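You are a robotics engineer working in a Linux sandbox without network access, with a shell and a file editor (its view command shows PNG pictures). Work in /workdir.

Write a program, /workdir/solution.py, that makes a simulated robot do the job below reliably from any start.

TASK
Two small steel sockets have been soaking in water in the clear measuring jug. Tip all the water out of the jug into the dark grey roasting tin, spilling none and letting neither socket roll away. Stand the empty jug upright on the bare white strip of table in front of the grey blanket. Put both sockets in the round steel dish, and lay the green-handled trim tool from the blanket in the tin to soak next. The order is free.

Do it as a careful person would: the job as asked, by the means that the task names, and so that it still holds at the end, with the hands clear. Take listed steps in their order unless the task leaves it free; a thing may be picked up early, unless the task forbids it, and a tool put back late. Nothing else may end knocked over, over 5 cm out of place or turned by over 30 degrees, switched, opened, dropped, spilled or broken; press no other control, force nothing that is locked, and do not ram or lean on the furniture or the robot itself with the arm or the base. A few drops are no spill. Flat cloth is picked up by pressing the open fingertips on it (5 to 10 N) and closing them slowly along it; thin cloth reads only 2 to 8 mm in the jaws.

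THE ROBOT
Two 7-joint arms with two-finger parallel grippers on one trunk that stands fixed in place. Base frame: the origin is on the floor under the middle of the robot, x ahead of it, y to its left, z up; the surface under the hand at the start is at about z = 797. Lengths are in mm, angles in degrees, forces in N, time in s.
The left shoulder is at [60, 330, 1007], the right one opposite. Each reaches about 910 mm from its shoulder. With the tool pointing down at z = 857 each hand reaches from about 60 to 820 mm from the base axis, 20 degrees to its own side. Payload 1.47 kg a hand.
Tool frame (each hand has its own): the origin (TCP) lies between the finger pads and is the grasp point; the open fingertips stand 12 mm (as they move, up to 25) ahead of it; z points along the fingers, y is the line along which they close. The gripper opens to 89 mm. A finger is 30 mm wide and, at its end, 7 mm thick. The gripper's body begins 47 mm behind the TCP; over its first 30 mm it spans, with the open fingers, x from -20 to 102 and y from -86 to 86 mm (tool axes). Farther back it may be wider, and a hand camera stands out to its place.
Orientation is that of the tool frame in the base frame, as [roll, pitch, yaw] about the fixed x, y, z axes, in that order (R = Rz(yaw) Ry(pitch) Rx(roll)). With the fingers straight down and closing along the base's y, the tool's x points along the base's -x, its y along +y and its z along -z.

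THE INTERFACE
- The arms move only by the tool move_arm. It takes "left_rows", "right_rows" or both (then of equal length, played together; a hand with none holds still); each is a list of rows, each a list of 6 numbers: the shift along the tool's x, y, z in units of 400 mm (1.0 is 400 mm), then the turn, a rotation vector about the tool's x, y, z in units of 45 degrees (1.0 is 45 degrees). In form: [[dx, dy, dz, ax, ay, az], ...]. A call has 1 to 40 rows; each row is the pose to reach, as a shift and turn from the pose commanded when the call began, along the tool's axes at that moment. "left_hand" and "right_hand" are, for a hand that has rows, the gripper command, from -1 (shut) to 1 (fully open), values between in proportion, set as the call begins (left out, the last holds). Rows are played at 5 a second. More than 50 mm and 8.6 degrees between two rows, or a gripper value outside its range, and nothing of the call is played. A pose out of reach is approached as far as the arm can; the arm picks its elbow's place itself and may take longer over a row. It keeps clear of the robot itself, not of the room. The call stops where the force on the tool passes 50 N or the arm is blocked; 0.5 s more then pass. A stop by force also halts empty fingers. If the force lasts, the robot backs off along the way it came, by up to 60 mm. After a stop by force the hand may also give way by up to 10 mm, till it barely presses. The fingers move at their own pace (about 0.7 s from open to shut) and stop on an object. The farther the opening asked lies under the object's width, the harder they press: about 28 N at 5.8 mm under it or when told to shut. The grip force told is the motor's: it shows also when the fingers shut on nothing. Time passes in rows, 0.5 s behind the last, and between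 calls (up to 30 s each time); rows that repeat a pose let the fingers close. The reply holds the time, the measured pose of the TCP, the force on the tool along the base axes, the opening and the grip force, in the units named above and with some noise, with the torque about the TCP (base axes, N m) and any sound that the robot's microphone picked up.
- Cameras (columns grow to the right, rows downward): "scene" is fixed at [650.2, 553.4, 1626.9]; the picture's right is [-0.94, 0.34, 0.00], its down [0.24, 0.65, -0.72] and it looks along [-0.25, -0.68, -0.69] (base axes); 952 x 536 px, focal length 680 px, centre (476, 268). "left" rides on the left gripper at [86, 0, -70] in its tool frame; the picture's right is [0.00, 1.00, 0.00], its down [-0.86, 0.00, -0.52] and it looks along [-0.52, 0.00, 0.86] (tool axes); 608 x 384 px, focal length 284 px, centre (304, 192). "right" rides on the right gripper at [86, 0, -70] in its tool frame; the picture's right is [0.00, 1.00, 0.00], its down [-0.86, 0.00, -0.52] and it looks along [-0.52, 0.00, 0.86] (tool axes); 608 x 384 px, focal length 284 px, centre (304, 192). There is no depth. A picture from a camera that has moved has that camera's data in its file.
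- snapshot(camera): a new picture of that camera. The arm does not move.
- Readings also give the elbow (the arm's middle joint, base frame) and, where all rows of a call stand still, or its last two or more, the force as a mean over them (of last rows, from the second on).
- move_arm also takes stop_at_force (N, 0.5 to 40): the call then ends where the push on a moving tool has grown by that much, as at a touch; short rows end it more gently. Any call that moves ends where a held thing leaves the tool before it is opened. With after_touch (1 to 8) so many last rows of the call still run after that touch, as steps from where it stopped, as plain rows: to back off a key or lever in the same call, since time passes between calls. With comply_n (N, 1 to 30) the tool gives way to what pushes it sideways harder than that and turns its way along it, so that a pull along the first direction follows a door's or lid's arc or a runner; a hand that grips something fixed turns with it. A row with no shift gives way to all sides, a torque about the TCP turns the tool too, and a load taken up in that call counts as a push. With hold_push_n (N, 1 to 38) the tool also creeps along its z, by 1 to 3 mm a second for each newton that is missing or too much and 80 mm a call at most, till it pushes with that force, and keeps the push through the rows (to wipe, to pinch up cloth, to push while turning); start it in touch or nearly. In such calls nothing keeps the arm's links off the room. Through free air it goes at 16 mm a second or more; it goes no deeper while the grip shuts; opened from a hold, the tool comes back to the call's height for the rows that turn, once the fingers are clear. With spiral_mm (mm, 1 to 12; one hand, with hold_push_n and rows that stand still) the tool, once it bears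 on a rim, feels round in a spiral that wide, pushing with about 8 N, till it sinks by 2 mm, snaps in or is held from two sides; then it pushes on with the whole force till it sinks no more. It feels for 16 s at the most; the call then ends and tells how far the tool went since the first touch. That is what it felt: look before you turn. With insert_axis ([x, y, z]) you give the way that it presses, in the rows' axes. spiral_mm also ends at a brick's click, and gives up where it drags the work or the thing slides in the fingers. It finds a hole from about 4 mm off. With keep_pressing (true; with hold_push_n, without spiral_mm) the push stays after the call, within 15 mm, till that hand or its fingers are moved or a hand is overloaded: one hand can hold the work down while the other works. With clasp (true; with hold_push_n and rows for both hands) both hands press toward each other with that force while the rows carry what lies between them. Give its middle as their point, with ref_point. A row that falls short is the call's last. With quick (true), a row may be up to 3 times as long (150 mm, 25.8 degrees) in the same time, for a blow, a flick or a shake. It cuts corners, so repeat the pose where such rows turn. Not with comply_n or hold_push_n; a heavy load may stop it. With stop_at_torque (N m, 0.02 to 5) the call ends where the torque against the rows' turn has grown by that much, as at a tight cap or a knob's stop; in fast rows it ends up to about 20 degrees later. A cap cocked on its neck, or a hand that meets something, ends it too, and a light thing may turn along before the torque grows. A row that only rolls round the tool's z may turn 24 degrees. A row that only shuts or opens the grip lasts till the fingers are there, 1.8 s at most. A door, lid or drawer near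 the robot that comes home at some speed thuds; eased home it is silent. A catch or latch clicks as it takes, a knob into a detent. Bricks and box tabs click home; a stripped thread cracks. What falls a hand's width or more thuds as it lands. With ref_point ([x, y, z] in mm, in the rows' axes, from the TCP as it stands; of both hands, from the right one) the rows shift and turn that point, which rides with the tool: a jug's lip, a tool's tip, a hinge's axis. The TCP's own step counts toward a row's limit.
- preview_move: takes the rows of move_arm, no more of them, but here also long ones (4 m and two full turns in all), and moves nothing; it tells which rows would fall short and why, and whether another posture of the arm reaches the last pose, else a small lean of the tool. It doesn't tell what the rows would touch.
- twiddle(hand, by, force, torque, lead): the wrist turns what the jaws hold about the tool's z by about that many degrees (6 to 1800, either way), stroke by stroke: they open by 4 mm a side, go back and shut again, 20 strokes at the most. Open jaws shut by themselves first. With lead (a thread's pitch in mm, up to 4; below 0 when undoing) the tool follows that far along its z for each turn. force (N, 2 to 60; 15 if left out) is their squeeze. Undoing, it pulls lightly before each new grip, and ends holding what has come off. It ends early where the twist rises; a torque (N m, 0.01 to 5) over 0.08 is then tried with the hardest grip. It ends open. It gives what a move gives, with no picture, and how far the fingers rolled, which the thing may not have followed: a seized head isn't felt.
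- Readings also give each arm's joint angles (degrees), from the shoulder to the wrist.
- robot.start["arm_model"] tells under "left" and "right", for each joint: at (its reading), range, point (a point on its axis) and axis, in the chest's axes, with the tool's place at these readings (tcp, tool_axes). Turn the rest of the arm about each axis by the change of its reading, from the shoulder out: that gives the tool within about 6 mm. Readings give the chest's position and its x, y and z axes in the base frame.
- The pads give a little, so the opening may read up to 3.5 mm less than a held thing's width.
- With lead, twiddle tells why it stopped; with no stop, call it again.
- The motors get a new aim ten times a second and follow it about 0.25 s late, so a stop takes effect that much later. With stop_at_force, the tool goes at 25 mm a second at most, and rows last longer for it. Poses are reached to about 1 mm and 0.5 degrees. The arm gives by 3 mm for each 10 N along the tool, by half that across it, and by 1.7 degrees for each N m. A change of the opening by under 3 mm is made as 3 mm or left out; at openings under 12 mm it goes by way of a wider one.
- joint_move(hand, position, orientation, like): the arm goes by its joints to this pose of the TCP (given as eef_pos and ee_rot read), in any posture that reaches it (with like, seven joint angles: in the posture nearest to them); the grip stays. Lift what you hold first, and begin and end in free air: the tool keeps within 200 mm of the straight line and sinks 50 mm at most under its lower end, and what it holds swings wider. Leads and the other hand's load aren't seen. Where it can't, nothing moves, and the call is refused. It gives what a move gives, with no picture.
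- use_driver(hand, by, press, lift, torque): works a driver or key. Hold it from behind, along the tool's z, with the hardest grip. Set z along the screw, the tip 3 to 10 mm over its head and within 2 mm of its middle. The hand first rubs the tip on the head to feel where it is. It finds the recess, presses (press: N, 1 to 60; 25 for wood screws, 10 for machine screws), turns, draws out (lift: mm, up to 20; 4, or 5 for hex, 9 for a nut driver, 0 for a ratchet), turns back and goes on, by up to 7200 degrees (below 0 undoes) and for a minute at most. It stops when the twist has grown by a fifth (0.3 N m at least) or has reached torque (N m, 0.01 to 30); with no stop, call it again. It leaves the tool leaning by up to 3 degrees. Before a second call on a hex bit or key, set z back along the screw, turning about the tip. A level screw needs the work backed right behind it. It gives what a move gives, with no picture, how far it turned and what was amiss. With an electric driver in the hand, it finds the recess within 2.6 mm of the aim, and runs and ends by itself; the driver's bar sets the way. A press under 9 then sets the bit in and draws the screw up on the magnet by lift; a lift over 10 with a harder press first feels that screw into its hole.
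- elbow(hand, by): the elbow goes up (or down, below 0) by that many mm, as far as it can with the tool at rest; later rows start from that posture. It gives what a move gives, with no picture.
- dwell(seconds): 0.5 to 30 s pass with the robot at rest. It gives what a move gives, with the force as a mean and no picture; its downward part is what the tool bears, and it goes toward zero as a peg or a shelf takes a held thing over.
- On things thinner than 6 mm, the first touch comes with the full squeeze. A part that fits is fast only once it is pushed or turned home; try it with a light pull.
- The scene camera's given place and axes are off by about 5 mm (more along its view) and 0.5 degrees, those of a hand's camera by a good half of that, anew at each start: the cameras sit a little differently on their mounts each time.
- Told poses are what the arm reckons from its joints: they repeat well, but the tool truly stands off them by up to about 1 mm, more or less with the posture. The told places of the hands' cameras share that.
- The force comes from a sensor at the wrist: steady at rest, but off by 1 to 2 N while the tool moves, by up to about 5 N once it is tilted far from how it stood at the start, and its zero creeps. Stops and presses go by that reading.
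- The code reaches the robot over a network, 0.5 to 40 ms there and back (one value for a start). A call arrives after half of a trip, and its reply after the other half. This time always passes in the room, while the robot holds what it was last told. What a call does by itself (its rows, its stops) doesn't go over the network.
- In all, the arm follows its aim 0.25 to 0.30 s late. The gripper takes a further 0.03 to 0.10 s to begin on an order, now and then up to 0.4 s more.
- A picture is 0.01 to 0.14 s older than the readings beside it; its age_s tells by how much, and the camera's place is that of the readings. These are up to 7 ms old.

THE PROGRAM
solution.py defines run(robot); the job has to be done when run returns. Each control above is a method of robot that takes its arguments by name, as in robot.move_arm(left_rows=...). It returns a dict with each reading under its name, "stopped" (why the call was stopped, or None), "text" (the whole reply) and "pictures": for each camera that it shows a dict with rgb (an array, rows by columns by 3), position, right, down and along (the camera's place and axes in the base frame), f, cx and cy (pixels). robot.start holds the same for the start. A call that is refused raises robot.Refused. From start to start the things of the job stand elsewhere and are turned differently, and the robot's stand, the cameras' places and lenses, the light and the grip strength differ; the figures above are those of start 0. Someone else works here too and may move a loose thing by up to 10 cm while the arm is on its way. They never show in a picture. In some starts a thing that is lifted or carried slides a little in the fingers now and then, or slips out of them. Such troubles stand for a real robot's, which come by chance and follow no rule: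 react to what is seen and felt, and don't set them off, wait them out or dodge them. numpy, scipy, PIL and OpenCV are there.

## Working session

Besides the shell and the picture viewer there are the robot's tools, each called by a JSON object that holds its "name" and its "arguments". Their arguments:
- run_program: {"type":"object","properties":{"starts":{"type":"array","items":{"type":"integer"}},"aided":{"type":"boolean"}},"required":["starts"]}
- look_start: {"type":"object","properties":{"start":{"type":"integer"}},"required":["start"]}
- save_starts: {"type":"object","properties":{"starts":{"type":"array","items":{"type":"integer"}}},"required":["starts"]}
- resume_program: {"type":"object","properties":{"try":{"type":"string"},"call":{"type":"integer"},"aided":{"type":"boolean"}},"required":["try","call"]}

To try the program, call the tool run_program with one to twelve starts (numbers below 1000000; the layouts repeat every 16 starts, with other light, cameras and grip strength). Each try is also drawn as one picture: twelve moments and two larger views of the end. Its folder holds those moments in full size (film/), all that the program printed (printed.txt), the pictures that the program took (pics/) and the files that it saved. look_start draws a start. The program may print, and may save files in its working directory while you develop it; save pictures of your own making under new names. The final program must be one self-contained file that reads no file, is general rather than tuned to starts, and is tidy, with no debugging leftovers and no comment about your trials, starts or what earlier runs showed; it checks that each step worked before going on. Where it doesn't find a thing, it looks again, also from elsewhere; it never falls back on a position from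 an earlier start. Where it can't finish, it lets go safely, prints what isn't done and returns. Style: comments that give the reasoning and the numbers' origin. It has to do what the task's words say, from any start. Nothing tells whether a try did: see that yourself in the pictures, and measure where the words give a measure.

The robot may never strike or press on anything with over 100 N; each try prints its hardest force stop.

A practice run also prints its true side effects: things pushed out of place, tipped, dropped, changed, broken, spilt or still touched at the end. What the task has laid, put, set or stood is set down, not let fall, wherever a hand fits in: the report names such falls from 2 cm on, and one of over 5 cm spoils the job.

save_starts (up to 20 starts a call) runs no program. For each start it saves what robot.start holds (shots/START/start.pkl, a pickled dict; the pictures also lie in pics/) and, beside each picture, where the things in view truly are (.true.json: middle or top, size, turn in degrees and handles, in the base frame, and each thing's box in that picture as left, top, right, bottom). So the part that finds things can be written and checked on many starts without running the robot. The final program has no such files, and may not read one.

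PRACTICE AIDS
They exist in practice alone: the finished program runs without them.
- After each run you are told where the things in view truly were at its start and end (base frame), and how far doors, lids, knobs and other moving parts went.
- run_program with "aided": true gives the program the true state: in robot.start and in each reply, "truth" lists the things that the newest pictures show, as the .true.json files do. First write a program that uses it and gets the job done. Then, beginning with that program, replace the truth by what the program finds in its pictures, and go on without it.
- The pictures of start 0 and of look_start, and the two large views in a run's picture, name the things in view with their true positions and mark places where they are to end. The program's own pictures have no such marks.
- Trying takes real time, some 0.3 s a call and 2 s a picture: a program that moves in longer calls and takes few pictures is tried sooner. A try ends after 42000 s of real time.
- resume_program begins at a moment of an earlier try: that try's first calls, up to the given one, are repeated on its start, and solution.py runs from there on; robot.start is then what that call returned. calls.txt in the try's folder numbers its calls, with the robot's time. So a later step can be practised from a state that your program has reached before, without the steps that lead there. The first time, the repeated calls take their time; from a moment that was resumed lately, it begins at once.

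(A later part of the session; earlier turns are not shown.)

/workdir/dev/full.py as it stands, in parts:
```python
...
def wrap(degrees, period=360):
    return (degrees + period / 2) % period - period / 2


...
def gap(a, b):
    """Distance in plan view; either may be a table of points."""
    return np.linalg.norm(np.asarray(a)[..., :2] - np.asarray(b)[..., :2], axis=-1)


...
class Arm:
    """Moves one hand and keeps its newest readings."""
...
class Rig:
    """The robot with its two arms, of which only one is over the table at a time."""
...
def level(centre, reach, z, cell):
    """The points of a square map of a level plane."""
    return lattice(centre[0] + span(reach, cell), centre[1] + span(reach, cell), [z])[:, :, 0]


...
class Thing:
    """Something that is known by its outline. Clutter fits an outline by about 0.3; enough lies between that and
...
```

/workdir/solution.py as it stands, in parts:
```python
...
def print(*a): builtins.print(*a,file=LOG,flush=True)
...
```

```bash
cd /workdir; cat dev/p4_job.py
```

```text
# ---------------------------------------------------------------------------------------------- grips and ways

# The jug is taken from above, one finger inside its wall and one outside its handle, which lie 50 mm apart. The two
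# pads bear over their whole length, so it can't swing in the grip, and the hand stays over the water when it is tipped.
JUG_GRIP = np.array([-76.0, 0, 108])                          # leaves 10 mm between the rim and the gripper's body
JUG_HAND = turn(Y, -3.5) @ np.column_stack([-Y, -X, -Z])      # parallel to the jug's flared wall
JUG_LIP = np.array([71.0, 0, 145])
SLIDE = 22            # a held thing may have crept this far out of the fingers
SOCKET_GRIP = 27      # TCP over a socket's floor: the closing fingertips then stay 3 mm over it
TIN_FLOOR, DISH_FLOOR = TABLE + 3, TABLE + 16
TOOL_GRIP = TABLE + 31      # the fingertips reach 10 mm below the middle of the handle


def jug_held(foot, rot):
    return foot + rot @ JUG_GRIP, rot @ JUG_HAND


def jug_upright(place, height=0):
    return jug_held(at(place, TABLE + height), turn(Z, place[2]))


def jug_tipped(tin, toward, tilt, ahead, clear):
    """The hand's pose with the jug tipped toward a heading, its lip so far ahead of the tin's middle, and so high
    that the jug, slid or not, stays that clear of the tin."""
    body = np.array([p for h in np.linspace(-SLIDE, 145, 12) for p in circle(50 + max(h, 0) / 14.5, h)] + [JUG_LIP])
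    rot = turn(heading(toward + 90), tilt) @ turn(Z, toward)
    lip = at(tin, 0) + heading(toward) * ahead
    points = (body - JUG_LIP) @ rot.T + lip
    # The tin's wall rises 2 mm for each mm outward; it is taken as 11 mm nearer, for the error of the tin's place.
    wall = np.clip(TABLE + 50 + 2 * box_distance(*local(tin, points), (127, 81), 30), TIN_FLOOR, TABLE + 50)
    return jug_held(lip + Z * (wall + clear - points[:, 2]).max() - rot @ JUG_LIP, rot)


def pouring_ways(tin):
    """Ways to pour along the tin, each from a pose to look from, through TILTS, to the jug upright again.
    The water runs from about 70 degrees on. The sockets slide at about 104; by then the lip is drawn back and low,
    so that they drop little and have the tin's length to stop in."""
    for toward in wrap(tin[2] - 90, 180) + 90 + np.array([0, -12, 12, -180]):
        down = [jug_tipped(tin, toward, tilt, np.interp(tilt, [88, 100], [45, -25]),
                           np.interp(tilt, [0, 35, 55, 106, 118], [55, 15, 12, 12, 50])) for tilt in TILTS]
        up = [jug_tipped(tin, toward, tilt, 0, 40) for tilt in (100, 80, 60, 40, 20)]
        yield [(down[0][0] + [15, 0, 40], down[0][1]), *down, *up, down[0]]


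TILTS = (0, 20, 35, 45, 55, 62, 69, 76, 82, 88, 94, 100, 106, 112, 118)


def socket_grips(socket, across, floor, room, jug, refused):
    """Grips (pose, opening) for a socket, the best first. room(points) tells how far points are from what is around.
    The socket is up to 36 mm across and its place is known to 7 mm, hence the wide opening where there is room."""
    options = []
    for side in range(-180, 180, 15):
        for opening in (54, 44):
            pose = at(socket, floor + SOCKET_GRIP), hand_down(side)
            pads = lattice((-15, 0, 15), np.outer((-1, 1), (opening / 2, opening / 2 + 8)).ravel(), [0]) @ pose[1].T + pose[0]
            body = lattice((-45, 30, 110), (-70, 0, 70), [0]) @ pose[1].T + pose[0]
            clear = min(room(pads).min(), 7, 7 if jug is None else JUG.distance(jug, body).min())
            # A lying socket is held best square to its axis; the wrist has most room with the camera outward.
            merit = clear + 3 * (opening == 54) - 4 * abs(np.sin(np.radians(side + 90 - across))) - abs(side) / 50
            merit -= sum(12 for tried in refused if gap(tried[0], socket) < 15 and angle_between(tried[1], pose[1]) < 25)
            options.append((merit, pose, opening))
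    return [option[1:] for option in sorted(options, key=lambda option: -option[0])[:6]]


def dish_ways(dish, others, shoulder):
    """Ways to set a socket down in the dish, as far from its wall and the others (offsets from its middle) as can be."""
    side = bearing(dish - shoulder)
    spots = lattice(span(36, 4), span(24, 4)).reshape(-1, 2)
    # The socket and the opened fingers cover 34 by 62 mm. The first socket leaves room for the second.
    clear = 63 - np.linalg.norm(np.abs(spots) + (17, 31), axis=1)
    for other in others or [-36 * heading(side)]:
        clear = np.minimum(clear, box_distance(*(local((0, 0, side), other) - spots).T, (17, 31), 5) - 17)
    spot = beside((*dish[:2], side), *spots[clear.argmax()], DISH_FLOOR + SOCKET_GRIP)
    for lean in (0, 12, 24):
        yield [raised((spot, hand_down(side, lean)), 75), (spot, hand_down(side, lean))]


def laying_ways(tin, now, lean):
    """Ways to lay the trim tool in the tin, the least turn from its heading now first. It is 249 mm long and the
    tin's floor 236 by 150, so it has to lie 24 degrees askew; its middle is 64 mm from the grip."""
    for toward in sorted(tin[2] + np.array([-24, 24, 156, 204]), key=lambda toward: abs(wrap(toward - now))):
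        pose = beside((*tin[:2], toward), -64, 0, TOOL_GRIP + lean / 8), hand_down(toward, lean)
        yield [raised(pose, 105), pose]


# ---------------------------------------------------------------------------------------------- the job

class Job:
    """Each step looks first. It returns True if it sees its work done; else it does a piece of it and is called again."""
    # From 430 mm up a picture covers about 900 by 400 mm. The first three cover the middle of the table, where the
    # arms work; the others are for a search.
    OVERVIEW = [(400, -200), (650, -100), (450, 200)]
    FURTHER = [(400, -550), (700, -400), (700, 200), (400, 480), (300, 0)]

    def __init__(self, robot):
        self.rig = Rig(robot)
        self.places, self.arms = self.rig.places, (self.rig.right, self.rig.left)
        self.overview, self.first_places = [], {}
        self.blanket = None             # x of the blanket's front edge
        self.pours, self.empty, self.stood, self.laid = 0, False, False, False
        self.delivered = []             # where sockets were set down, from the dish's middle
        self.refused = []               # grips that came to nothing
        self.held = None                # arm, thing, pose and opening to put it back with
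        self.slipped_at = None

    # ---- looking

    def look(self, target, height, offset=(0, 0)):
        """A picture from above, with the target a little over its middle, where the fingers hide nothing."""
        def ways(arm):
            out = unit(at(at(target, 0) - arm.kin.shoulder, 0))
            for shift in (0, 40, -40, 80, -80, -160):
                for side in (0, 30, -30, 60, -60):
                    eye = at(target, height) + at(offset, 0) + out * shift
                    pose = camera_pose(eye, at(target, TABLE) - 35 * heading(side), side)
                    yield [raised(pose, max(TRAVEL - pose[0][2], 0)), pose]
        arm, way = self.rig.choose(ways, self.arms)
        arm.go(way[-1], opening=OPEN)
        return arm.picture()

    def survey(self):
        self.overview = [self.look(target, TABLE + 430) for target in self.OVERVIEW]
        for thing in (TIN, DISH, JUG, TOOL):
            fits = [thing.locate(view, target, 300) for view, target in zip(self.overview, self.OVERVIEW)]
            place, fit = max(fits, key=lambda fit: fit[1])
            if fit > 0.85 * thing.enough:
                self.places[thing] = place
        self.first_places = dict(self.places)
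        return True

    def guesses(self, thing):
        """Where a thing was last seen, and then wherever a search of the table shows something like it."""
        if thing in self.places:
            yield self.places[thing]
        for target in self.OVERVIEW + self.FURTHER:
            place, fit = thing.locate(self.look(target, TABLE + 430), target, 300)
            if fit > 0.85 * thing.enough:
                yield place

    def find(self, thing, height=TABLE + 340, offset=(0, 0)):
        """A thing's place now, taken from a picture that has it near the middle, and that picture."""
        for guess in self.guesses(thing):
            for _ in range(3):
                view = self.look(guess, height, offset)
                place, fit = thing.locate(view, guess, 130)
                if fit < 0.85 * thing.enough:
                    break
                if fit > thing.enough and gap(place, guess) < 40:
                    self.places[thing] = place
                    return place, view
                guess = place
        self.places.pop(thing, None)
        raise Missing(f"the {thing.name} was not found")

    def confirm(self, arm, thing):
        """The last look before a grip: the thing may have been moved while the hand was on its way."""
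        place = thing.follow(arm.picture(), self.places[thing])
        if place is not self.places[thing]:
            if place is not None:
                self.places[thing] = place
            raise Trouble(f"the {thing.name} is not where it was")

    # ---- handling

    def take(self, arm, thing, grip, opening, widths, lift):
        """From just over the grip: feels its way down, shuts, checks the width of what it has, and lifts."""
        above = arm.pose
        touched = arm.feel(grip, 5, 3.5)
        blocked = touched and arm.pose[0][2] > grip[0][2] + 5
        if touched and not blocked:
            arm.move(raised(arm.pose, 2))
        width = None if blocked else arm.grip(0)
        if blocked or not widths[0] < width < widths[1]:
            self.refused.append(grip)
            arm.grip(opening)
            arm.move(above, step=15)
            raise Trouble("the fingers met something on the way down" if blocked else f"the fingers shut to {width:.0f} mm")
        self.held = arm, thing, arm.pose, opening
        self.places.pop(thing, None)
        arm.move(raised(grip, lift), step=15)

    def bring(self, arm, goal, ways):
        """Carries what the hand holds over a goal, following it if it has been moved. Returns the way on from there."""
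        for _ in range(4):
            place = self.places[goal]
            way = max(ways(place), key=lambda way: min(arm.room_from_here(way), Arm.AMPLE - 4))
            if arm.room_from_here(way) < Arm.ROOM:
                raise Trouble(f"the {goal.name} is out of this posture's reach")
            arm.move(way[0], step=22, degrees=5)
            found = goal.follow(arm.picture(), place)
            if found is None:
                # Higher up, and with the camera swung forward, the picture takes in more.
                p, r = way[0]
                arm.move((p + Z * 70, turn(r[:, 1], 15) @ r), step=22, degrees=5)
                found = goal.follow(arm.picture(), place)
                if found is None:
                    raise Trouble(f"the {goal.name} is not where it was")
            if found is place:
                return way
            self.places[goal] = found
        raise Trouble(f"the {goal.name} doesn't stay in one place")

    def set_down(self, arm, pose, opening):
        """Lowers what the hand holds until it is borne, opens and rises. It may hang lower than when it was taken."""
        arm.move(raised(pose, SLIDE + 20), step=20)
        for _ in range(3):
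            before = arm.pose[0][2]
            touched = arm.feel(raised(pose, -10), 3, 2.5)
            height = arm.pose[0][2] - pose[0][2]
            # An early touch may be a sagging end or the sensor's noise; it is firm when going on gains nothing.
            if not touched or height < 4 or before - arm.pose[0][2] < 3:
                break
        if arm.width < 12:
            raise Trouble("the held thing left the fingers")
        if not touched or height > SLIDE + 14:
            raise Trouble(f"the held thing was not borne where it should be, but {height:.0f} mm off that height")
        arm.grip(opening or arm.width + 14)
        self.held = None
        arm.move(raised(pose, 80), step=20)

    def let_go(self):
        """After trouble: puts back what the hand still holds, or notes where it lost it."""
        if self.held is None:
            return
        arm, thing, home, opening = self.held
        if arm.width > 12:
            try:
                arm.move(raised(arm.pose, 25), raised(home, 105), step=20, degrees=5)
                self.set_down(arm, home, opening)
            except Trouble:
                if arm.width > 12:
                    arm.feel((at(arm.pose[0], TABLE + 15), arm.pose[1]), 4, 3)
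                    arm.grip(opening)
                    arm.move(raised(arm.pose, 80), step=20)
        self.held, self.slipped_at = None, arm.pose[0]
        if thing:
            self.places[thing] = np.array([*arm.pose[0][:2], 0])

    # ---- the jug

    def free_spots(self, side):
        """Bare places for the jug in the middle of the strip, to the left (1) or right (-1) of the tin.
        310 mm from the tin's middle, the jug leaves the hand room to work anywhere in the tin."""
        tin = self.places[TIN]
        for ahead, away in ((40, 380), (140, 320), (-60, 450)):
            target = tin[0] + ahead if self.blanket is None else self.blanket - 130, tin[1] + side * away
            view = self.look(target, TABLE + 430)
            if side < 0:
                self.blanket = blanket_edge(view, target) or self.blanket
            if self.blanket is not None:
                # The strip is 300 mm wide between the table's edge and the blanket.
                spots = [np.array([self.blanket - 150, tin[1] + side * d, 90]) for d in range(320, 521, 25)]
                spots = [spot for spot in spots if bare(view, spot)]
                if spots:
                    return spots
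        raise Missing("no bare place was found on the strip")

    def standing_ways(self, spots):
        for spot in spots:
            if TIN.distance(self.places[TIN], spot) > 160:
                for toward in (spot[2], spot[2] + 30, spot[2] - 30):
                    yield [jug_upright((*spot[:2], toward), 100), jug_upright((*spot[:2], toward))]

    def pour(self, arm, unloaded):
        """Tips the held jug out into the tin. unloaded is the force reading of the empty hand."""
        for _ in range(2):
            way = self.bring(arm, TIN, pouring_ways)
            tipping, righting = way[1:1 + len(TILTS)], way[1 + len(TILTS):]
            # 6 degrees a second let the water run as a thin stream, and 3 let the sockets creep over the lip.
            for first, last, degrees in ((0, 45, 3), (55, 94, 1.25), (100, 106, 0.6), (112, 118, 1)):
                arm.move(*tipping[TILTS.index(first):TILTS.index(last) + 1], step=12, degrees=degrees)
            self.rig.call("dwell", seconds=2)
            self.pours += 1
            arm.move(*righting, step=25, degrees=6)
            # The jug weighs 1.5 N, and 3 N or more with its water.
            if unloaded - arm.weight() < 2.4:
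                break
        self.empty = True

    def jug_step(self):
        if self.stood:
            jug, view = self.find(JUG)
            inside = level(jug, 45, TABLE + 15, 1)
            if self.pours < 2 and not self.delivered and sockets_in(glint([view], inside), inside, gap(inside, jug) < 32):
                self.empty = False
            # Its foot is 100 mm wide; 75 mm from the strip's middle it is still 25 mm from either edge.
            if self.empty and abs(jug[0] - (self.blanket - 150)) < 75:
                return True
        self.stood = False
        tin, _ = self.find(TIN)
        spots = self.free_spots(-1)
        jug, _ = self.find(JUG)
        del self.places[JUG]            # it goes with the hand, so it is nothing to plan around
        picking = [jug_upright(jug, 70), jug_upright(jug), jug_upright(jug, 85)]
        try:
            middles = [[]] if self.empty else list(pouring_ways(tin))
            ends = list(self.standing_ways(spots))[:6]
            arm, way = self.rig.choose(lambda arm: (picking + middle + end for middle in middles for end in ends), self.arms[:1])
            final = True
        except Trouble:
            # Beyond the right arm's reach: the left arm stands it next to the tin first.
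            self.places[JUG] = jug
            spots = self.free_spots(1)
            del self.places[JUG]
            arm, way = self.rig.choose(lambda arm: (picking + end for end in self.standing_ways(spots)), self.arms[1:])
            final = False
        arm.go(way[0], then=way[1:], opening=78)
        self.places[JUG] = jug
        unloaded = arm.weight()
        self.confirm(arm, JUG)
        self.take(arm, JUG, way[1], 78, (44, 56), 85)
        if final and not self.empty:
            self.pour(arm, unloaded)
        ends = list(self.standing_ways(spots))
        end = max(ends, key=lambda end: min(arm.room_from_here(end), Arm.AMPLE - 4), default=None)
        if end is None or arm.room_from_here(end) < Arm.ROOM:
            raise Trouble("no bare place on the strip is within this posture's reach")
        arm.move(end[0], step=22, degrees=5)
        self.set_down(arm, end[1], 78)
        spout = end[1][1] @ JUG_HAND.T @ X
        self.places[JUG], self.stood = np.array([*(end[1][0] - spout * JUG_GRIP[0])[:2], bearing(spout)]), final
        return False

    # ---- the sockets

    def close_look(self, place, floor, reach, allowed):
        """The sockets around a place and the heading square to each, from three sides."""
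        offsets = [beside((0, 0, wrap(place[2] - 90, 180) + 90), *offset, 0) for offset in ((70, -20), (-70, -20), (0, 20))]
        views = [self.look(place, TABLE + 260, offset) for offset in offsets]
        points = level(place, reach, floor + 13, 1)
        return [(socket, crosswise(views, socket)) for socket in sockets_in(glint(views, points), points, allowed(points))]

    def strays(self):
        """Places on the open table where something of a socket's size lies that wasn't there at first."""
        around = self.places[TIN] if self.slipped_at is None else self.slipped_at
        points = level(around, 300, TABLE + 13, 1)
        # A tall thing hides table beside it in a picture, the more the taller it is.
        open_table = np.all([thing.distance(place, points) > thing.height / 4
                             for thing, place in [*self.places.items(), *self.first_places.items()]], 0)
        for target, before in zip(self.OVERVIEW, self.overview):
            yield from sockets_in(change(before, self.look(target, TABLE + 430), points), points, open_table)

    def next_socket(self, dish, in_dish):
        """A socket that has yet to be set down in the dish: its place, the heading square to it, the height of its
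        floor, and a function that gives the room around it."""
        def beside_others(wall, others):
            return lambda points: np.min([wall(points)] + [gap(points, other) - 16 for other, _ in others], 0)

        def tin_wall(points):
            return -box_distance(*local(tin, points), (120, 76), 20)

        def dish_wall(points):
            return 63 - gap(points, dish)

        def things(points):
            return np.min([thing.distance(place, points) for thing, place in self.places.items()], 0)

        tin, _ = self.find(TIN)
        found = [] if self.laid else self.close_look(tin, TIN_FLOOR, 160, lambda points: tin_wall(points) > 8)
        if found:
            return *found[0], TIN_FLOOR, beside_others(tin_wall, found[1:])
        if len(in_dish) > len(self.delivered) and self.slipped_at is not None:
            # One has fallen into the dish; it is the one that lies farthest from where a socket was set down.
            found = self.close_look(dish, DISH_FLOOR, 70, lambda points: dish_wall(points) > 12)
            found.sort(key=lambda s: -min((gap(s[0], dish + spot) for spot in self.delivered), default=0))
            if len(found) > len(self.delivered):
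                return *found[0], DISH_FLOOR, beside_others(dish_wall, found[1:])
        for stray in self.strays():
            found = self.close_look(at(stray, 0), TABLE + 2, 50, lambda points: gap(points, stray) < 15)
            if found:
                return *found[0], TABLE + 2, things
        raise Missing("no further socket was found in the tin or on the table")

    def socket_step(self):
        # Seen at a slant, a standing socket shows its dark side against the dish's bright floor.
        dish, view = self.find(DISH, TABLE + 290, (-90, -50))
        points = level(dish, 70, DISH_FLOOR + 11, 1)
        in_dish = sockets_in(glint([view], points) * (gap(points, dish) < 58), points, gap(points, dish) < 50)
        if len(self.delivered) >= 2 and len(in_dish) < 2:
            in_dish = [socket for socket, _ in self.close_look(dish, DISH_FLOOR, 70, lambda points: gap(points, dish) < 50)]
        if len(self.delivered) >= 2 and len(in_dish) == 2:
            return True
        socket, across, floor, room = self.next_socket(dish, in_dish)
        others = [at(other - dish, 0) for other in in_dish if gap(other, socket) > 20] if self.delivered or floor == DISH_FLOOR else []
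        grips = socket_grips(socket, across, floor, room, self.places.get(JUG), self.refused)
        arm, way = self.rig.choose(lambda arm: ([(at(socket, TRAVEL), grip[1]), grip, (at(socket, LOW + 10), grip[1]), *end]
                                                for grip, _ in grips for end in dish_ways(dish, others, arm.kin.shoulder)), self.arms)
        opening = next(opening for grip, opening in grips if grip is way[1])
        arm.go(raised(way[1], 60), then=way[1:], opening=opening)
        view, points = arm.picture(), level(socket, 50, socket[2], 1)
        pushed = TIN.follow(view, self.places[TIN]) if floor == TIN_FLOOR else None
        if (pushed is not None and pushed is not self.places[TIN]
                or not sockets_in(glint([view], points), points, gap(points, socket) < 8)):
            raise Trouble("the socket is not where it was")
        self.take(arm, None, way[1], opening, (17, 39), LOW + 10 - way[1][0][2])
        end = self.bring(arm, DISH, lambda dish: dish_ways(dish, others, arm.kin.shoulder))
        self.set_down(arm, end[1], None)
        self.delivered.append(at(end[1][0] - self.places[DISH], 0))
        return False

    # ---- the trim tool

    def tool_step(self):
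        tin, _ = self.find(TIN)
        tool, _ = self.find(TOOL)
        ends = np.array([beside(tool, along, 0, 0) for along in (TOOL.low[0], TOOL.high[0])])
        if self.laid and TIN.distance(tin, ends).max() < -14:       # the rim is 9 mm wide
            return True
        self.laid = False
        grips = [(at(tool, TOOL_GRIP + lean / 8), hand_down(tool[2], lean)) for lean in (0, 15, 30)]
        arm, way = self.rig.choose(lambda arm: ([raised(grip, 60), grip, raised(grip, 105), *end] for grip, lean in zip(grips, (0, 15, 30))
                                                for end in laying_ways(tin, tool[2], lean)), self.arms)
        lean = np.degrees(np.arccos(min(-way[1][1][2, 2], 1)))
        arm.go(way[0], then=way[1:], opening=54)
        self.confirm(arm, TOOL)
        self.take(arm, TOOL, way[1], 54, (26, 38), 105)
        end = self.bring(arm, TIN, lambda tin: laying_ways(tin, tool[2], lean))
        self.set_down(arm, end[1], 50)
        self.places[TOOL], self.laid = np.array([*end[1][0][:2], bearing(end[1][1][:, 0])]), True
        return False

    # ---- the whole

    def attempt(self, step):
        """Repeats a step until it is done. Returns None, or the last trouble if it could not be done."""
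        last = "it did not hold"
        for _ in range(9):
            try:
                if step():
                    return None
            except Trouble as trouble:
                last = trouble
                print(f"At {self.rig.last['clock']:.0f} s: {trouble}")
                try:
                    self.let_go()
                except Trouble as further:
                    print(f"While letting go: {further}")
                if isinstance(trouble, Missing):
                    break
        return last


def run(robot):
    job = Job(robot)
    job.attempt(job.survey)
    steps = {"tip the jug out into the tin and stand it on the strip": job.jug_step,
             "put both sockets in the dish": job.socket_step,
             "lay the trim tool in the tin": job.tool_step}
    # The second round sees whether everything still holds, and mends what doesn't.
    for _ in range(2):
        troubles = {text: job.attempt(step) for text, step in steps.items()}
    for text, trouble in troubles.items():
        print(f"Not done: {text} ({trouble})" if trouble else f"Done: {text}")
```

```bash
cd /workdir; cat dev/p2_view.py dev/p3_find.py
```

```text
# ---------------------------------------------------------------------------------------------- pictures

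# The hand camera in the tool's axes, from the data sheet: its place, and its right, down and along as columns.
CAMERA_PLACE = np.array([86.0, 0.0, -70.0])
CAMERA_AXES = np.column_stack([Y, unit([-0.857, 0, -0.516]), unit([-0.516, 0, 0.857])])


def camera_pose(eye, target, side=0.0):
    """The hand's pose that puts its camera at the eye, aimed at the target, with the top of the picture toward side."""
    along = unit(target - eye)
    right = unit(np.cross(along, heading(side)))
    rot = np.column_stack([right, np.cross(along, right), along]) @ CAMERA_AXES.T
    return eye - rot @ CAMERA_PLACE, rot


def blur(image, sigma):
    return cv2.GaussianBlur(image, (0, 0), sigma) if sigma else image


def lattice(*axes):
    """All combinations of the values, with the coordinates along the last axis."""
    return np.stack(np.meshgrid(*axes, indexing="ij"), -1)


def span(reach, step):
    return np.arange(-(reach // step), reach // step + 1) * float(step)


def level(centre, reach, z, cell):
    """The points of a square map of a level plane."""
    return lattice(centre[0] + span(reach, cell), centre[1] + span(reach, cell), [z])[:, :, 0]


def outline(*lines, spacing=10):
    """Evenly spaced points along some polylines, and the direction of the line at each, as one array."""
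    out = []
    for line in map(np.array, lines):
        run = np.r_[0, np.cumsum(np.linalg.norm(np.diff(line, axis=0), axis=1))]
        cuts = np.linspace(0, run[-1], max(round(run[-1] / spacing), 1) + 1)
        ends = np.column_stack([np.interp(cuts, run, c) for c in line.T])
        middles = np.column_stack([np.interp((cuts[1:] + cuts[:-1]) / 2, run, c) for c in line.T])
        out.append([middles, np.diff(ends, axis=0)])
    return np.concatenate(out, 1).astype(np.float32)


def placed(shape, places):
    """An outline (heights over the table) set down at each of several places."""
    rot = Rotation.from_euler("z", places[:, 2:3], degrees=True).as_matrix().astype(np.float32)
    points, directions = shape[:, None] @ rot.transpose(0, 2, 1)
    return points + np.insert(places[:, None, :2], 2, TABLE, 2).astype(np.float32), directions


def climb(score, tries, step):
    """Coarse to fine: keeps the best of the tries and looks around them in halved steps, down to a tenth.
    score(tries, coarse) is told how coarse the search still is, from 1 down. Returns the best try and its score."""
    around = lattice(*[(-s, 0, s) if s else (0,) for s in step]).reshape(-1, len(step))
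    for coarse, keep in ((1, 60), (0.5, 20), (0.25, 8), (0.125, 3), (0.0625, 1)):
        scores = np.concatenate([score(tries[i:i + 3000], coarse) for i in range(0, len(tries), 3000)])
        best = tries[np.argsort(-scores)[:keep]]
        tries = np.unique((best[:, None] + around * coarse / 2).reshape(-1, len(step)), axis=0)
    return best[0], float(scores.max())


class View:
    """A picture with its camera. Where a hand took it, pose and width tell where its fingers are."""

    def __init__(self, picture, pose=None, width=OPEN):
        self.rgb = np.asarray(picture["rgb"], np.float32)
        self.eye = np.asarray(picture["position"], np.float32)
        self.axes = np.array([picture["right"], picture["down"], picture["along"]], np.float32)
        self.f, self.centre = picture["f"], np.float32([picture["cx"], picture["cy"]]) - 0.5
        self.pose, self.width = pose, width
        self.light = np.log(self.rgb.mean(2) + 12)        # in logarithms, contrast doesn't depend on the exposure
        self.clear = np.ones(self.light.shape, np.float32)
        self.edge_maps = {}

    def pixels(self, points):
        d = (np.asarray(points, np.float32) - self.eye) @ self.axes.T
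        return self.centre + np.float32(self.f) * d[..., :2] / np.maximum(d[..., 2:], 1)

    def hide(self, corners):
        """Marks what lies behind a convex body as unseen."""
        cv2.fillConvexPoly(self.clear, cv2.convexHull(np.int32(self.pixels(corners).reshape(-1, 2).clip(-9999, 9999))), 0)

    def hide_fingers(self):
        p, r = self.pose
        tip = 13 + 13 * np.sqrt(max(1 - (self.width / OPEN) ** 2, 0))      # closing fingers swing forward
        for side in (-1, 1):
            y = self.width / 2 + np.array([-1.5, 9, 14, 36])
            finger = lattice((-17, 17), side * y[:2], (tip, -45)).reshape(-1, 3)
            shank = lattice((-17, 17), side * y[1:3], (tip - 18, -45)).reshape(-1, 3)
            self.hide(np.vstack([finger, shank]) @ r.T + p)
            self.hide(lattice((-17, 22), side * y[::3], (tip - 41, -50)) @ r.T + p)

    def sample(self, image, points):
        """The image's values at a table of points in the room; zero where they are outside the picture."""
        return cv2.remap(image, self.pixels(points), None, cv2.INTER_LINEAR)

    def edges(self, sigma):
        """For each pixel: how much of an edge it is, as a vector at twice the edge's angle, and whether it is seen.
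        Each gradient is measured against those around it, so that the faint rim of clear plastic counts nearly as much
        as a black one, and texture, which has edges every way, sums to nothing."""
        if sigma not in self.edge_maps:
            gy, gx = np.gradient(blur(self.light, 1.0))
            size, angle = np.hypot(gx, gy), 2 * np.arctan2(gy, gx)
            grain = np.percentile(size, 30)
            strength = np.tanh(size / (blur(size, 4) + 1.5 * grain) / 1.5) * self.clear
            self.edge_maps[sigma] = blur(np.dstack([strength * np.cos(angle), strength * np.sin(angle), self.clear]), sigma)
        return self.edge_maps[sigma]

    def agreement(self, points, directions, coarse=0.0, least=0.7):
        """How well each row of outline points lies on edges, from about 0 to 1. What is unseen is left out, but at
        least that share of the outline counts."""
        d, t = (points - self.eye) @ self.axes.T, directions @ self.axes.T
        du, dv = t[..., 0] * d[..., 2] - d[..., 0] * t[..., 2], t[..., 1] * d[..., 2] - d[..., 1] * t[..., 2]
        e = self.sample(self.edges(2.0 * coarse if coarse > 0.2 else 0), points)
        fit = (e[..., 0] * (dv * dv - du * du) - e[..., 1] * 2 * du * dv) / (du * du + dv * dv + 1e-6)
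        return fit.mean(1) / np.maximum(e[..., 2].mean(1), least)


class Mount:
    """A hand camera sits some mm off its told place. The open fingers, always in its picture, show by how much."""
    # The measured edges of one open finger that stand against the background, in the tool's axes.
    FINGER = outline([(15, 52.6, -28), (15, 52.6, -10)], [(15, 51.6, -6), (15, 51.6, 8)], [(15, 50.5, 9.7), (15, 46.5, 9.7)],
                     [(11, 44.35, 10), (-11, 44.35, 10)], [(-14.5, 44.35, 6), (-14.5, 44.35, -24)], spacing=1.5)

    def __init__(self):
        self.brightest, self.count, self.offset = 0, 0, np.zeros(3)

    def correct(self, picture, pose, width):
        """The picture as a view from where the camera truly is."""
        if width > OPEN - 1 and self.count < 6:
            # The brightest of several pictures shows the black fingers against a light ground all round.
            self.brightest, self.count = np.maximum(self.brightest, picture["rgb"]), self.count + 1
            view = View({**picture, "rgb": self.brightest, "position": CAMERA_PLACE,
                         **dict(zip(("right", "down", "along"), CAMERA_AXES.T))})
            points, directions = np.concatenate([self.FINGER, self.FINGER * np.float32([1, -1, 1])], 1)
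            self.offset, _ = climb(
                lambda tries, coarse: view.agreement(points - np.float32(tries[:, None]), directions, coarse),
                lattice(*[span(10, 1.25)] * 3).reshape(-1, 3), (1.25, 1.25, 1.25))
        view = View({**picture, "position": picture["position"] + pose[1] @ self.offset}, pose, width)
        view.hide_fingers()
        return view


# ---------------------------------------------------------------------------------------------- the things
# Sizes are the things' own, measured in pictures from above. Outlines are in each thing's axes, heights over the table.

def circle(radius, height, start=0, end=360):
    return [radius * heading(a) + Z * height for a in np.linspace(start, end, 49)]


def rounded_box(half, corner, height):
    line = [np.sign(heading(quarter + 45)) * [half[0] - corner, half[1] - corner, 0] + p
            for quarter in (0, 90, 180, 270) for p in circle(corner, height, quarter, quarter + 90)]
    return line + line[:1]


def mirrored(line, height):
    return [[(x, side * y, height) for x, y in line] for side in (-1, 1)]


class Thing:
    """Something that is known by its outline. Clutter fits an outline by about 0.3; enough lies between that and
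    the fit of the thing itself. period is the turn after which it looks the same, turns the step to search in."""

    def __init__(self, name, shape, enough, period=360, turns=5):
        self.name, self.shape, self.enough, self.period, self.turns = name, shape, enough, period, turns
        self.low, self.high = shape[0].min(0), shape[0].max(0)
        self.height = self.high[2]

    def distance(self, place, points):
        """How far points lie from the thing in plan view, below zero inside it."""
        (u, v), half = local(place, points), (self.high - self.low)[:2] / 2
        return box_distance(u - self.low[0] - half[0], v, half, 0.4 * half[1] if self.period else half[1])

    def fit(self, view, centre, reach, headings, least):
        """The place within reach of the centre where the outline fits best, and how well it does."""
        tries = lattice(centre[0] + span(reach, 5), centre[1] + span(reach, 5), headings).reshape(-1, 3)
        return climb(lambda places, coarse: view.agreement(*placed(self.shape, places), coarse, least),
                     tries, (5, 5, self.turns if self.period else 0))

    def locate(self, view, centre, reach):
        return self.fit(view, centre, reach, np.arange(0, self.period or 1, self.turns), 0.7)

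    def follow(self, view, place):
        """For a close view that may show only a part of the thing: the old place while that fits, else the place to
        which it was pushed (100 mm at most), or None. Parts fit in several places, hence the margin for a new one."""
        swing = self.turns * np.arange(-3, 4) if self.period else np.zeros(1)
        _, old_fit = self.fit(view, place, 5, [place[2]], 0.45)
        new, new_fit = self.fit(view, place, 120, place[2] + swing, 0.45)
        if gap(new, place) > 10 and new_fit > old_fit + 0.1:
            return new if new_fit > 0.85 * self.enough else None
        return place if old_fit > 0.7 * self.enough else None


class GreenThing(Thing):
    """A thing whose outline counts only around a green patch of a handle's size (240 to 4000 mm2)."""

    def locate(self, view, centre, reach):
        r, g, b = blur(view.rgb, 0.7).transpose(2, 0, 1)
        points = level(centre, reach + 60, TABLE + 25, 2)
        green = view.sample(np.minimum(g - r, g - b) / (g + 20) * view.clear, points) > 0.13
        labels, count = ndimage.label(ndimage.binary_dilation(green, iterations=6))
        patches = [points[green & (labels == k + 1)] for k in range(count)]
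        fits = [Thing.locate(self, view, patch.mean(0), 25) for patch in patches if 60 < len(patch) < 1000]
        return max(fits, key=lambda fit: fit[1], default=(None, 0))


# The tin's x runs along it: the outer and the inner edge of its rim.
TIN = Thing("tin", outline(rounded_box((147.5, 99.7), 38, 49), rounded_box((138.7, 90.8), 30, 50.5), spacing=20), 0.6, 180)
# The dish: its rim and the edge of its raised floor.
DISH = Thing("dish", outline(circle(74.5, 45), circle(63.2, 16), spacing=14), 0.55, 0)
# The jug's x runs from its axis to the spout: rim, spout, foot, and the top and the bar of the handle.
JUG = Thing("jug", np.concatenate([
    outline(circle(60, 145, 45, 315), *mirrored([(42.4, 42.4), (60, 19), (68, 7), (70, 0)], 145)),
    outline(circle(49.5, 1.5), spacing=16),
    outline(*mirrored([(-63, 10), (-96, 10)], 126), spacing=6)], 1), 0.4, 360, 12)
# The trim tool's x runs from the thickest part of the handle to the fork: handle, collar, shaft and fork.
TOOL = GreenThing("trim tool", outline(
    *mirrored([(-60, 0), (-59, 7), (-55, 12), (-45, 15.5), (-30, 16.8), (-10, 16.8), (10, 15.3), (25, 13.3), (40, 12.5),
               (62, 14.5), (63, 0)], 19),
    *mirrored([(82, 2.8), (147, 2.8), (175, 8.5), (188, 9.5)], 16), spacing=7), 0.43)


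def glint(views, points):
    """A map (1 mm cells) of how sharply things stand out from their surroundings in every one of the views. Chrome
    does so from all sides, whereas the lamps' reflections in water or steel move with the camera."""
    least = np.inf
    for view in views:
        seen = view.sample(view.clear, points) > 0.99
        light = blur(np.where(seen, view.sample(view.light, points), np.median(view.light)), 0.8)
        ground = cv2.medianBlur(np.uint8(light * 45), 41) / np.float32(45)
        edges = np.minimum(np.hypot(*np.gradient(light)) / 0.12, 1)
        spots = np.minimum(np.abs(light - ground) / 0.35, 1)
        least = np.minimum(least, np.where(seen, np.sqrt(blur(edges, 2) * blur(spots, 2)), np.inf))
    return np.where(np.isfinite(least), least, 0)


def change(before, now, points):
    """A map of the small things that differ between two views from the same place, on the scale of glint."""
    seen = before.sample(before.clear, points) * now.sample(now.clear, points) > 0.99
    difference = blur((now.sample(now.light, points) - before.sample(before.light, points)) * seen, 1)
    shade = cv2.medianBlur(np.uint8(np.clip(128 + difference * 60, 0, 255)), 51) / np.float32(60) - 128 / 60
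    return np.minimum(np.abs(difference - shade) / 0.25, 1) * seen


def sockets_in(image, points, allowed):
    """The places of up to two socket-sized patches (26 mm) in such a map, the clearer first. A socket averages
    0.45 or more, drops and ripples less than 0.3."""
    disc = np.float32(gap(level((0, 0), 13, 0, 1), (0, 0)) < 13.5)
    score = (cv2.filter2D(np.float32(image), -1, disc / disc.sum()) * allowed)[::2, ::2].ravel()
    best = np.argsort(-score)[:600]
    score, places = score[best], points[::2, ::2].reshape(-1, 3)[best]
    # Two sockets that touch make one long patch, so both are placed together, at least a socket's width apart.
    # Two discs on one socket reach only about 1.5 times the score of one.
    pairs = (score[:, None] + score) * (gap(places[:, None], places) > 25)
    i, j = sorted(np.unravel_index(pairs.argmax(), pairs.shape))
    if score[j] > 0.34 and (gap(places[i], places[j]) > 34 or pairs[i, j] > 1.66 * score[0]):
        return [places[i], places[j]]
    return [places[0]] if score[0] > 0.34 else []


def crosswise(views, socket):
    """The heading square to a lying socket, whose highlights run along it. For a standing one any heading will do."""
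    points, total = level(socket, 16, socket[2], 1), 0
    for view in views:
        gx, gy = np.gradient(blur(view.sample(view.light, points), 0.8))
        slope = (gx + 1j * gy)[gap(points, socket) < 15]
        total += np.sum(slope ** 2 / (np.abs(slope) + 0.05))
    return np.degrees(np.angle(total)) / 2


def blanket_edge(view, around):
    """The x at which the white table ends at the blanket's black binding, near a place in front of it; or None."""
    points = lattice(around[0] + np.arange(-120, 300, 2), around[1] + span(100, 4), [TABLE])[:, :, 0]
    seen = view.sample(view.clear, points) > 0.99
    profile = np.ma.median(np.ma.array(view.sample(view.light, points), mask=~seen), 1).filled(np.nan)
    # The binding is 25 mm wide and has about a quarter of the table's brightness: a step of 1.2 in logarithms.
    steps = np.nan_to_num([profile[i - 30:i].mean() - profile[i:i + 9].mean() for i in range(30, len(profile) - 9)])
    return points[30 + steps.argmax(), 0, 0] if steps.max() > 0.6 else None


def bare(view, place):
    """Whether the table is seen to be bare under a jug at this place. Shadows and stains keep over half its brightness."""
    points = level(place, 70, TABLE, 2)
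    light = view.sample(view.light, points)
    return np.mean((view.sample(view.clear, points) > 0.99) & (light > np.percentile(view.light, 85) - 0.65)) > 0.95
```

```bash
cd /workdir; cat dev/mk.sh; cat dev/data.py; cat dev/lib.py; cat dev/show.py; ls runs; grep -n "pkl" dev/t_aided.py
```

```text
cd /workdir/dev; cat p1_base.py p2_view.py p3_find.py p4_job.py > full.py
from common import *
def views(*tags,runs='0*'):
    out=[]
    for f in sorted(glob.glob(f'/workdir/runs/{runs}/v*.pkl')):
        tag=os.path.basename(f)[4:-4]
        if not tags or tag in tags:
            d=pickle.load(open(f,'rb')); d['name']=f.split('/')[-2][-2:]+'.'+f.split('/')[-2][1:3]+'.'+os.path.basename(f)[1:-4]; d['tag']=tag; d['run']=f.split('/')[-2]; out.append(d)
    return out
def hd(a): return np.array([np.cos(np.radians(a)),np.sin(np.radians(a)),0])
def place(d,n):
    t=d['T'][{'jug':'measuring jug','tin':'roasting tin','dish':'steel parts dish','tool':'trim clip tool'}[n]]
    p=np.array([*t['centre'][:2],t['yaw']],float)
    if n=='jug': p[2]+=180; p[:2]+=17*hd(p[2])[:2]
    if n=='tin': p[2]%=180
    if n=='tool': p[2]+=122
    return p
def own(d,p,z,h1,h2,s):
    e1,e2=hd(p[2]),hd(p[2]-90)
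    return ortho(d['pic'],np.array([p[0],p[1],z])-e1*h1-e2*h2,e1,e2,int(2*h1/s),int(2*h2/s),s)
exec(open('/workdir/dev/p1_base.py').read()); exec(open('/workdir/dev/p2_view.py').read())
import os
if os.path.exists('/workdir/dev/p3_find.py'): exec(open('/workdir/dev/p3_find.py').read())
from data import *
np.set_printoptions(suppress=True,linewidth=170)
_M={}
def mkview(d):
    hand='left' if 'hand' in d and d['hand']=='left' else 'right'
    if d['run'] not in _M:
        M=Mount()
        for e in views('tinwide','blanket','jugwide','tin','strip','jug',runs=d['run']): M.correct(e['pic'],e['pose'],e['width'])
        M.count=99; _M[d['run']]=M
    return _M[d['run']].correct(d['pic'],d['pose'],d['width'])
def draw(v,shape,pl,col=(255,0,0),im=None):
    im=v.rgb.astype(np.uint8).copy() if im is None else im
    for uv in v.pixels(placed(shape,np.array([pl]))[0][0]): cv2.circle(im,tuple(np.round(uv).astype(int).tolist()),1,col,-1)
    return im
from common import *
import sys
run=sorted(glob.glob(f'../runs/{sys.argv[1]}*'))[0]
fs=[f for f in sorted(glob.glob(run+'/v*.pkl')) if len(sys.argv)<3 or any(f.endswith('_'+t+'.pkl') or os.path.basename(f).startswith(t+'_') for t in sys.argv[2:])]
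ims=[]
for f in fs:
    im=pickle.load(open(f,'rb'))['pic']['rgb'].copy(); cv2.putText(im,os.path.basename(f)[:-4],(5,20),0,.7,(255,0,0),2); ims.append(im)
save('a.png',grid(ims,3))
002_start0
003_start0
004_start0
005_start0
006_start16
007_start16
008_start16
008_start18
009_start17
009_start18
009_start19
009_start20
009_start21
009_start22
009_start23
009_start24
44:        pickle.dump(dict(pic=r['pictures'][arm.hand],pose=v.pose,width=v.width,T=dict(s.T),seen=[t['name'] for t in r['truth']]),open(f'v{s.n:02d}_{tag}.pkl','wb')); s.n+=1
```

```bash
cd /workdir; cat > dev/wrap.py <<'EOF'


# ================= development logging (not part of the final program)
import pickle as _pk, time as _time, sys as _sys
np.set_printoptions(suppress=True, linewidth=170, precision=1)
_S = dict(n=0, rig=None, t0=_time.process_time())
def _log(*a):
    print(f"[{_S['rig'].last['clock']:.0f}s cpu{_time.process_time()-_S['t0']:.0f}]" if _S['rig'] else '', *a)
_picture = Arm.picture
def _pic(self):
    _S['rig'] = self.rig
    v = _picture(self)
    f = _sys._getframe(1); names = []
    while f and len(names) < 4:
        if f.f_code.co_name not in ('<listcomp>', '<genexpr>', 'look', '_w', 'attempt', 'run'): names.append(f.f_code.co_name)
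        f = f.f_back
    tag = '-'.join(n for n in names[:2] if not n.startswith('<'))
    _pk.dump(dict(rgb=np.uint8(v.rgb), position=v.eye, right=v.axes[0], down=v.axes[1], along=v.axes[2], f=v.f, cx=v.centre[0]+.5, cy=v.centre[1]+.5,
                  pose=v.pose, width=v.width, hand=self.hand, places={t.name: p for t, p in self.rig.places.items()}), open(f"w{_S['n']:02d}_{tag}.pkl", 'wb'))
    _log('pic', _S['n'], tag, self.hand, 'tcp', v.pose[0]); _S['n'] += 1
    return v
Arm.picture = _pic
_fit = Thing.fit
def _f(self, view, centre, reach, headings, least):
    r = _fit(self, view, centre, reach, headings, least); _log('   fit', self.name, reach, r[0], f'{r[1]:.2f}'); return r
Thing.fit = _f
_si = sockets_in
def sockets_in(image, points, allowed):
    r = _si(image, points, allowed)
    disc = np.float32(gap(level((0, 0), 13, 0, 1), (0, 0)) < 13.5)
    sc = cv2.filter2D(np.float32(image), -1, disc / disc.sum()) * allowed
    _log('   sockets', _sys._getframe(1).f_code.co_name, [(p.round().tolist(), round(float(sc.ravel()[gap(points, p).argmin()]), 2)) for p in r], f'max {sc.max():.2f}'); return r
_call = Rig.call
def _c(self, name, **a):
    _S['rig'] = self
    r = _call(self, name, **a)
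    if name == 'joint_move' or r.get('stopped') or 'right_hand' in a or 'left_hand' in a or name == 'dwell':
        h = 'left' if 'left_rows' in a or a.get('hand') == 'left' else 'right'
        _log('  ', name, h, np.array(r[h + '_eef_pos']), 'w', r[h + '_width'], 'F', np.array(r[h + '_contact_force']), r.get('stopped') or '')
    return r
Rig.call = _c
def _trace(cls, name):
    f = getattr(cls, name)
    def _w(self, *a, **k):
        _log('>', name)
        return f(self, *a, **k)
    setattr(cls, name, _w)
for _n in ('jug_step', 'socket_step', 'tool_step', 'take', 'bring', 'set_down', 'let_go', 'pour'): _trace(Job, _n)
EOF
cat > dev/mkdev.sh <<'EOF'
cd /workdir/dev; sh mk.sh; cat full.py wrap.py $1 > /workdir/solution.py
EOF
cp solution.py dev/old_solution.py; sh dev/mkdev.sh; python -c "import solution"
```

```text
(no output)
```

{"name": "run_program", "arguments": {"starts": [25]}}

```text
start 25: the program ran to its end; ended at 264 s after 132 calls; force stops 0; side effects: spilled 2 ml, and the words allow no drop; picture: runs/010_start25/film.png
truly, at the start (base frame, mm): measuring jug middle [450.0, 205.0, 869.0], turned -90.0 degrees; roasting tin middle [344.0, -82.0, 822.0], turned -96.0 degrees; bare table strip top [375.0, -200.0, 797.0], turned -90.0 degrees; 17 mm socket middle [470.0, 200.0, 815.0], turned -90.0 degrees; steel parts dish middle [634.0, 60.0, 821.0], turned 174.0 degrees; trim clip tool middle [686.0, -152.0, 813.0], turned -90.0 degrees
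truly, at the end (base frame, mm): measuring jug middle [375.0, -417.0, 869.0], turned -95.0 degrees; roasting tin middle [344.0, -82.0, 822.0], turned -96.0 degrees; bare table strip top [375.0, -200.0, 797.0], turned -90.0 degrees; 17 mm socket middle [651.0, 72.0, 824.0], turned -55.0 degrees; steel parts dish middle [634.0, 60.0, 821.0], turned 174.0 degrees; trim clip tool middle [344.0, -82.0, 814.0], turned -61.0 degrees
truly, parts that move: lockout tail cap turns from 0 (shut) to 90 (open) degrees: 0 at the start, 0 to 0 on the way, 0 at the end; near left captive bolt slides from 0 (shut) to 10 (open) mm: -0 at the start, -0 to -0 on the way, -0 at the end; pliers handle turns from 0 (shut) to 22 (open) degrees: -0 at the start, -0 to -0 on the way, -0 at the end; swivel drive turns from -10 (shut) to 115 (open) degrees: 0 at the start, 0 to 0 on the way, 0 at the end; far left captive bolt slides from 0 (shut) to 10 (open) mm: -0 at the start, -0 to -0 on the way, -0 at the end; flashlight button slides from 0 (shut) to 2 (open) mm: -0 at the start, -0 to -0 on the way, -0 at the end
    fit trim tool 120 [ 630.1 -184.8   31.2] 0.48
[221s cpu26] > take
[227s cpu26]    move_arm right [ 630.7 -184.9  828.4] w 33.8 F [-0.1 -0.1  0.2] 
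[229s cpu27] > bring
[233s cpu27] pic 27 bring-tool_step right tcp [ 311.5 -137.6  933.1]
[233s cpu27]    fit tin 5 [343.8 -82.5  84.4] 0.68
[233s cpu27]    fit tin 120 [343.8 -82.5  84.4] 0.68
[233s cpu27] > set_down
[239s cpu27]    move_arm right [ 311.  -137.6  832.1] w 33.8 F [-0.3  0.1 -1.5] stopped in row 18 (right hand): the force on the tool changed by as much as was asked; the commanded pose now lies on the row's line, as far along as the tool got
[240s cpu27]    move_arm right [ 311.7 -137.6  829.6] w 33.8 F [-0.2  0.5 -0.1] stopped in row 4 (right hand): the force on the tool changed by as much as was asked; the commanded pose now lies on the row's line, as far along as the tool got
[242s cpu27]    move_arm right [ 310.9 -138.   829.8] w 50.5 F [ 0.1  0.2 -0.3] 
[244s cpu27] > tool_step
[248s cpu27]    move_arm right [ 294.9  -82.7 1036.7] w 88.9 F [-0.1  0.2 -0.7] 
[248s cpu27] pic 28 find-tool_step right tcp [ 294.9  -82.7 1036.7]
[248s cpu28]    fit tin 130 [343.1 -82.8  84.1] 0.86
[250s cpu28]    move_arm right [ 262.9 -137.8 1036.9] w 88.9 F [-0.2  0.4  0.1] 
[250s cpu28] pic 29 find-tool_step right tcp [ 262.9 -137.8 1036.9]
[250s cpu28]    fit trim tool 25 [ 310.8 -137.    60. ] 0.54
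[250s cpu28] > jug_step
[253s cpu28]    move_arm right [ 327.7 -403.  1037.1] w 88.9 F [-0.4  0.6 -0.3] 
[253s cpu28] pic 30 find-jug_step right tcp [ 327.7 -403.  1037.1]
[253s cpu29]    fit jug 130 [ 375.9 -402.5   86.2] 0.57
[253s cpu29] > socket_step
[258s cpu29]    move_arm right [524.   29.5 980.4] w 88.9 F [-0.2  0.3  0. ] 
[258s cpu29] pic 31 find-socket_step right tcp [524.   29.5 980.4]
[258s cpu29]    fit dish 130 [632.5  60.3   0. ] 0.82
[258s cpu29]    sockets socket_step [([646.0, 68.0, 824.0], 0.69), ([604.0, 40.0, 824.0], 0.62)] max 0.70
[258s cpu29] > tool_step
[262s cpu29]    move_arm right [ 294.6  -82.3 1036.5] w 88.9 F [ 0.1  0.5 -0.5] 
[262s cpu29] pic 32 find-tool_step right tcp [ 294.6  -82.3 1036.5]
[262s cpu30]    fit tin 130 [343.1 -82.8  84.1] 0.86
[264s cpu30]    move_arm right [ 263.5 -137.  1036.7] w 88.9 F [-0.3  0.4  0. ] 
[264s cpu30] pic 33 find-tool_step right tcp [ 263.5 -137.  1036.7]
[264s cpu30]    fit trim tool 25 [ 312.5 -138.5   60.9] 0.54
Done: tip the jug out into the tin and stand it on the strip
Done: put both sockets in the dish
Done: lay the trim tool in the tin
```

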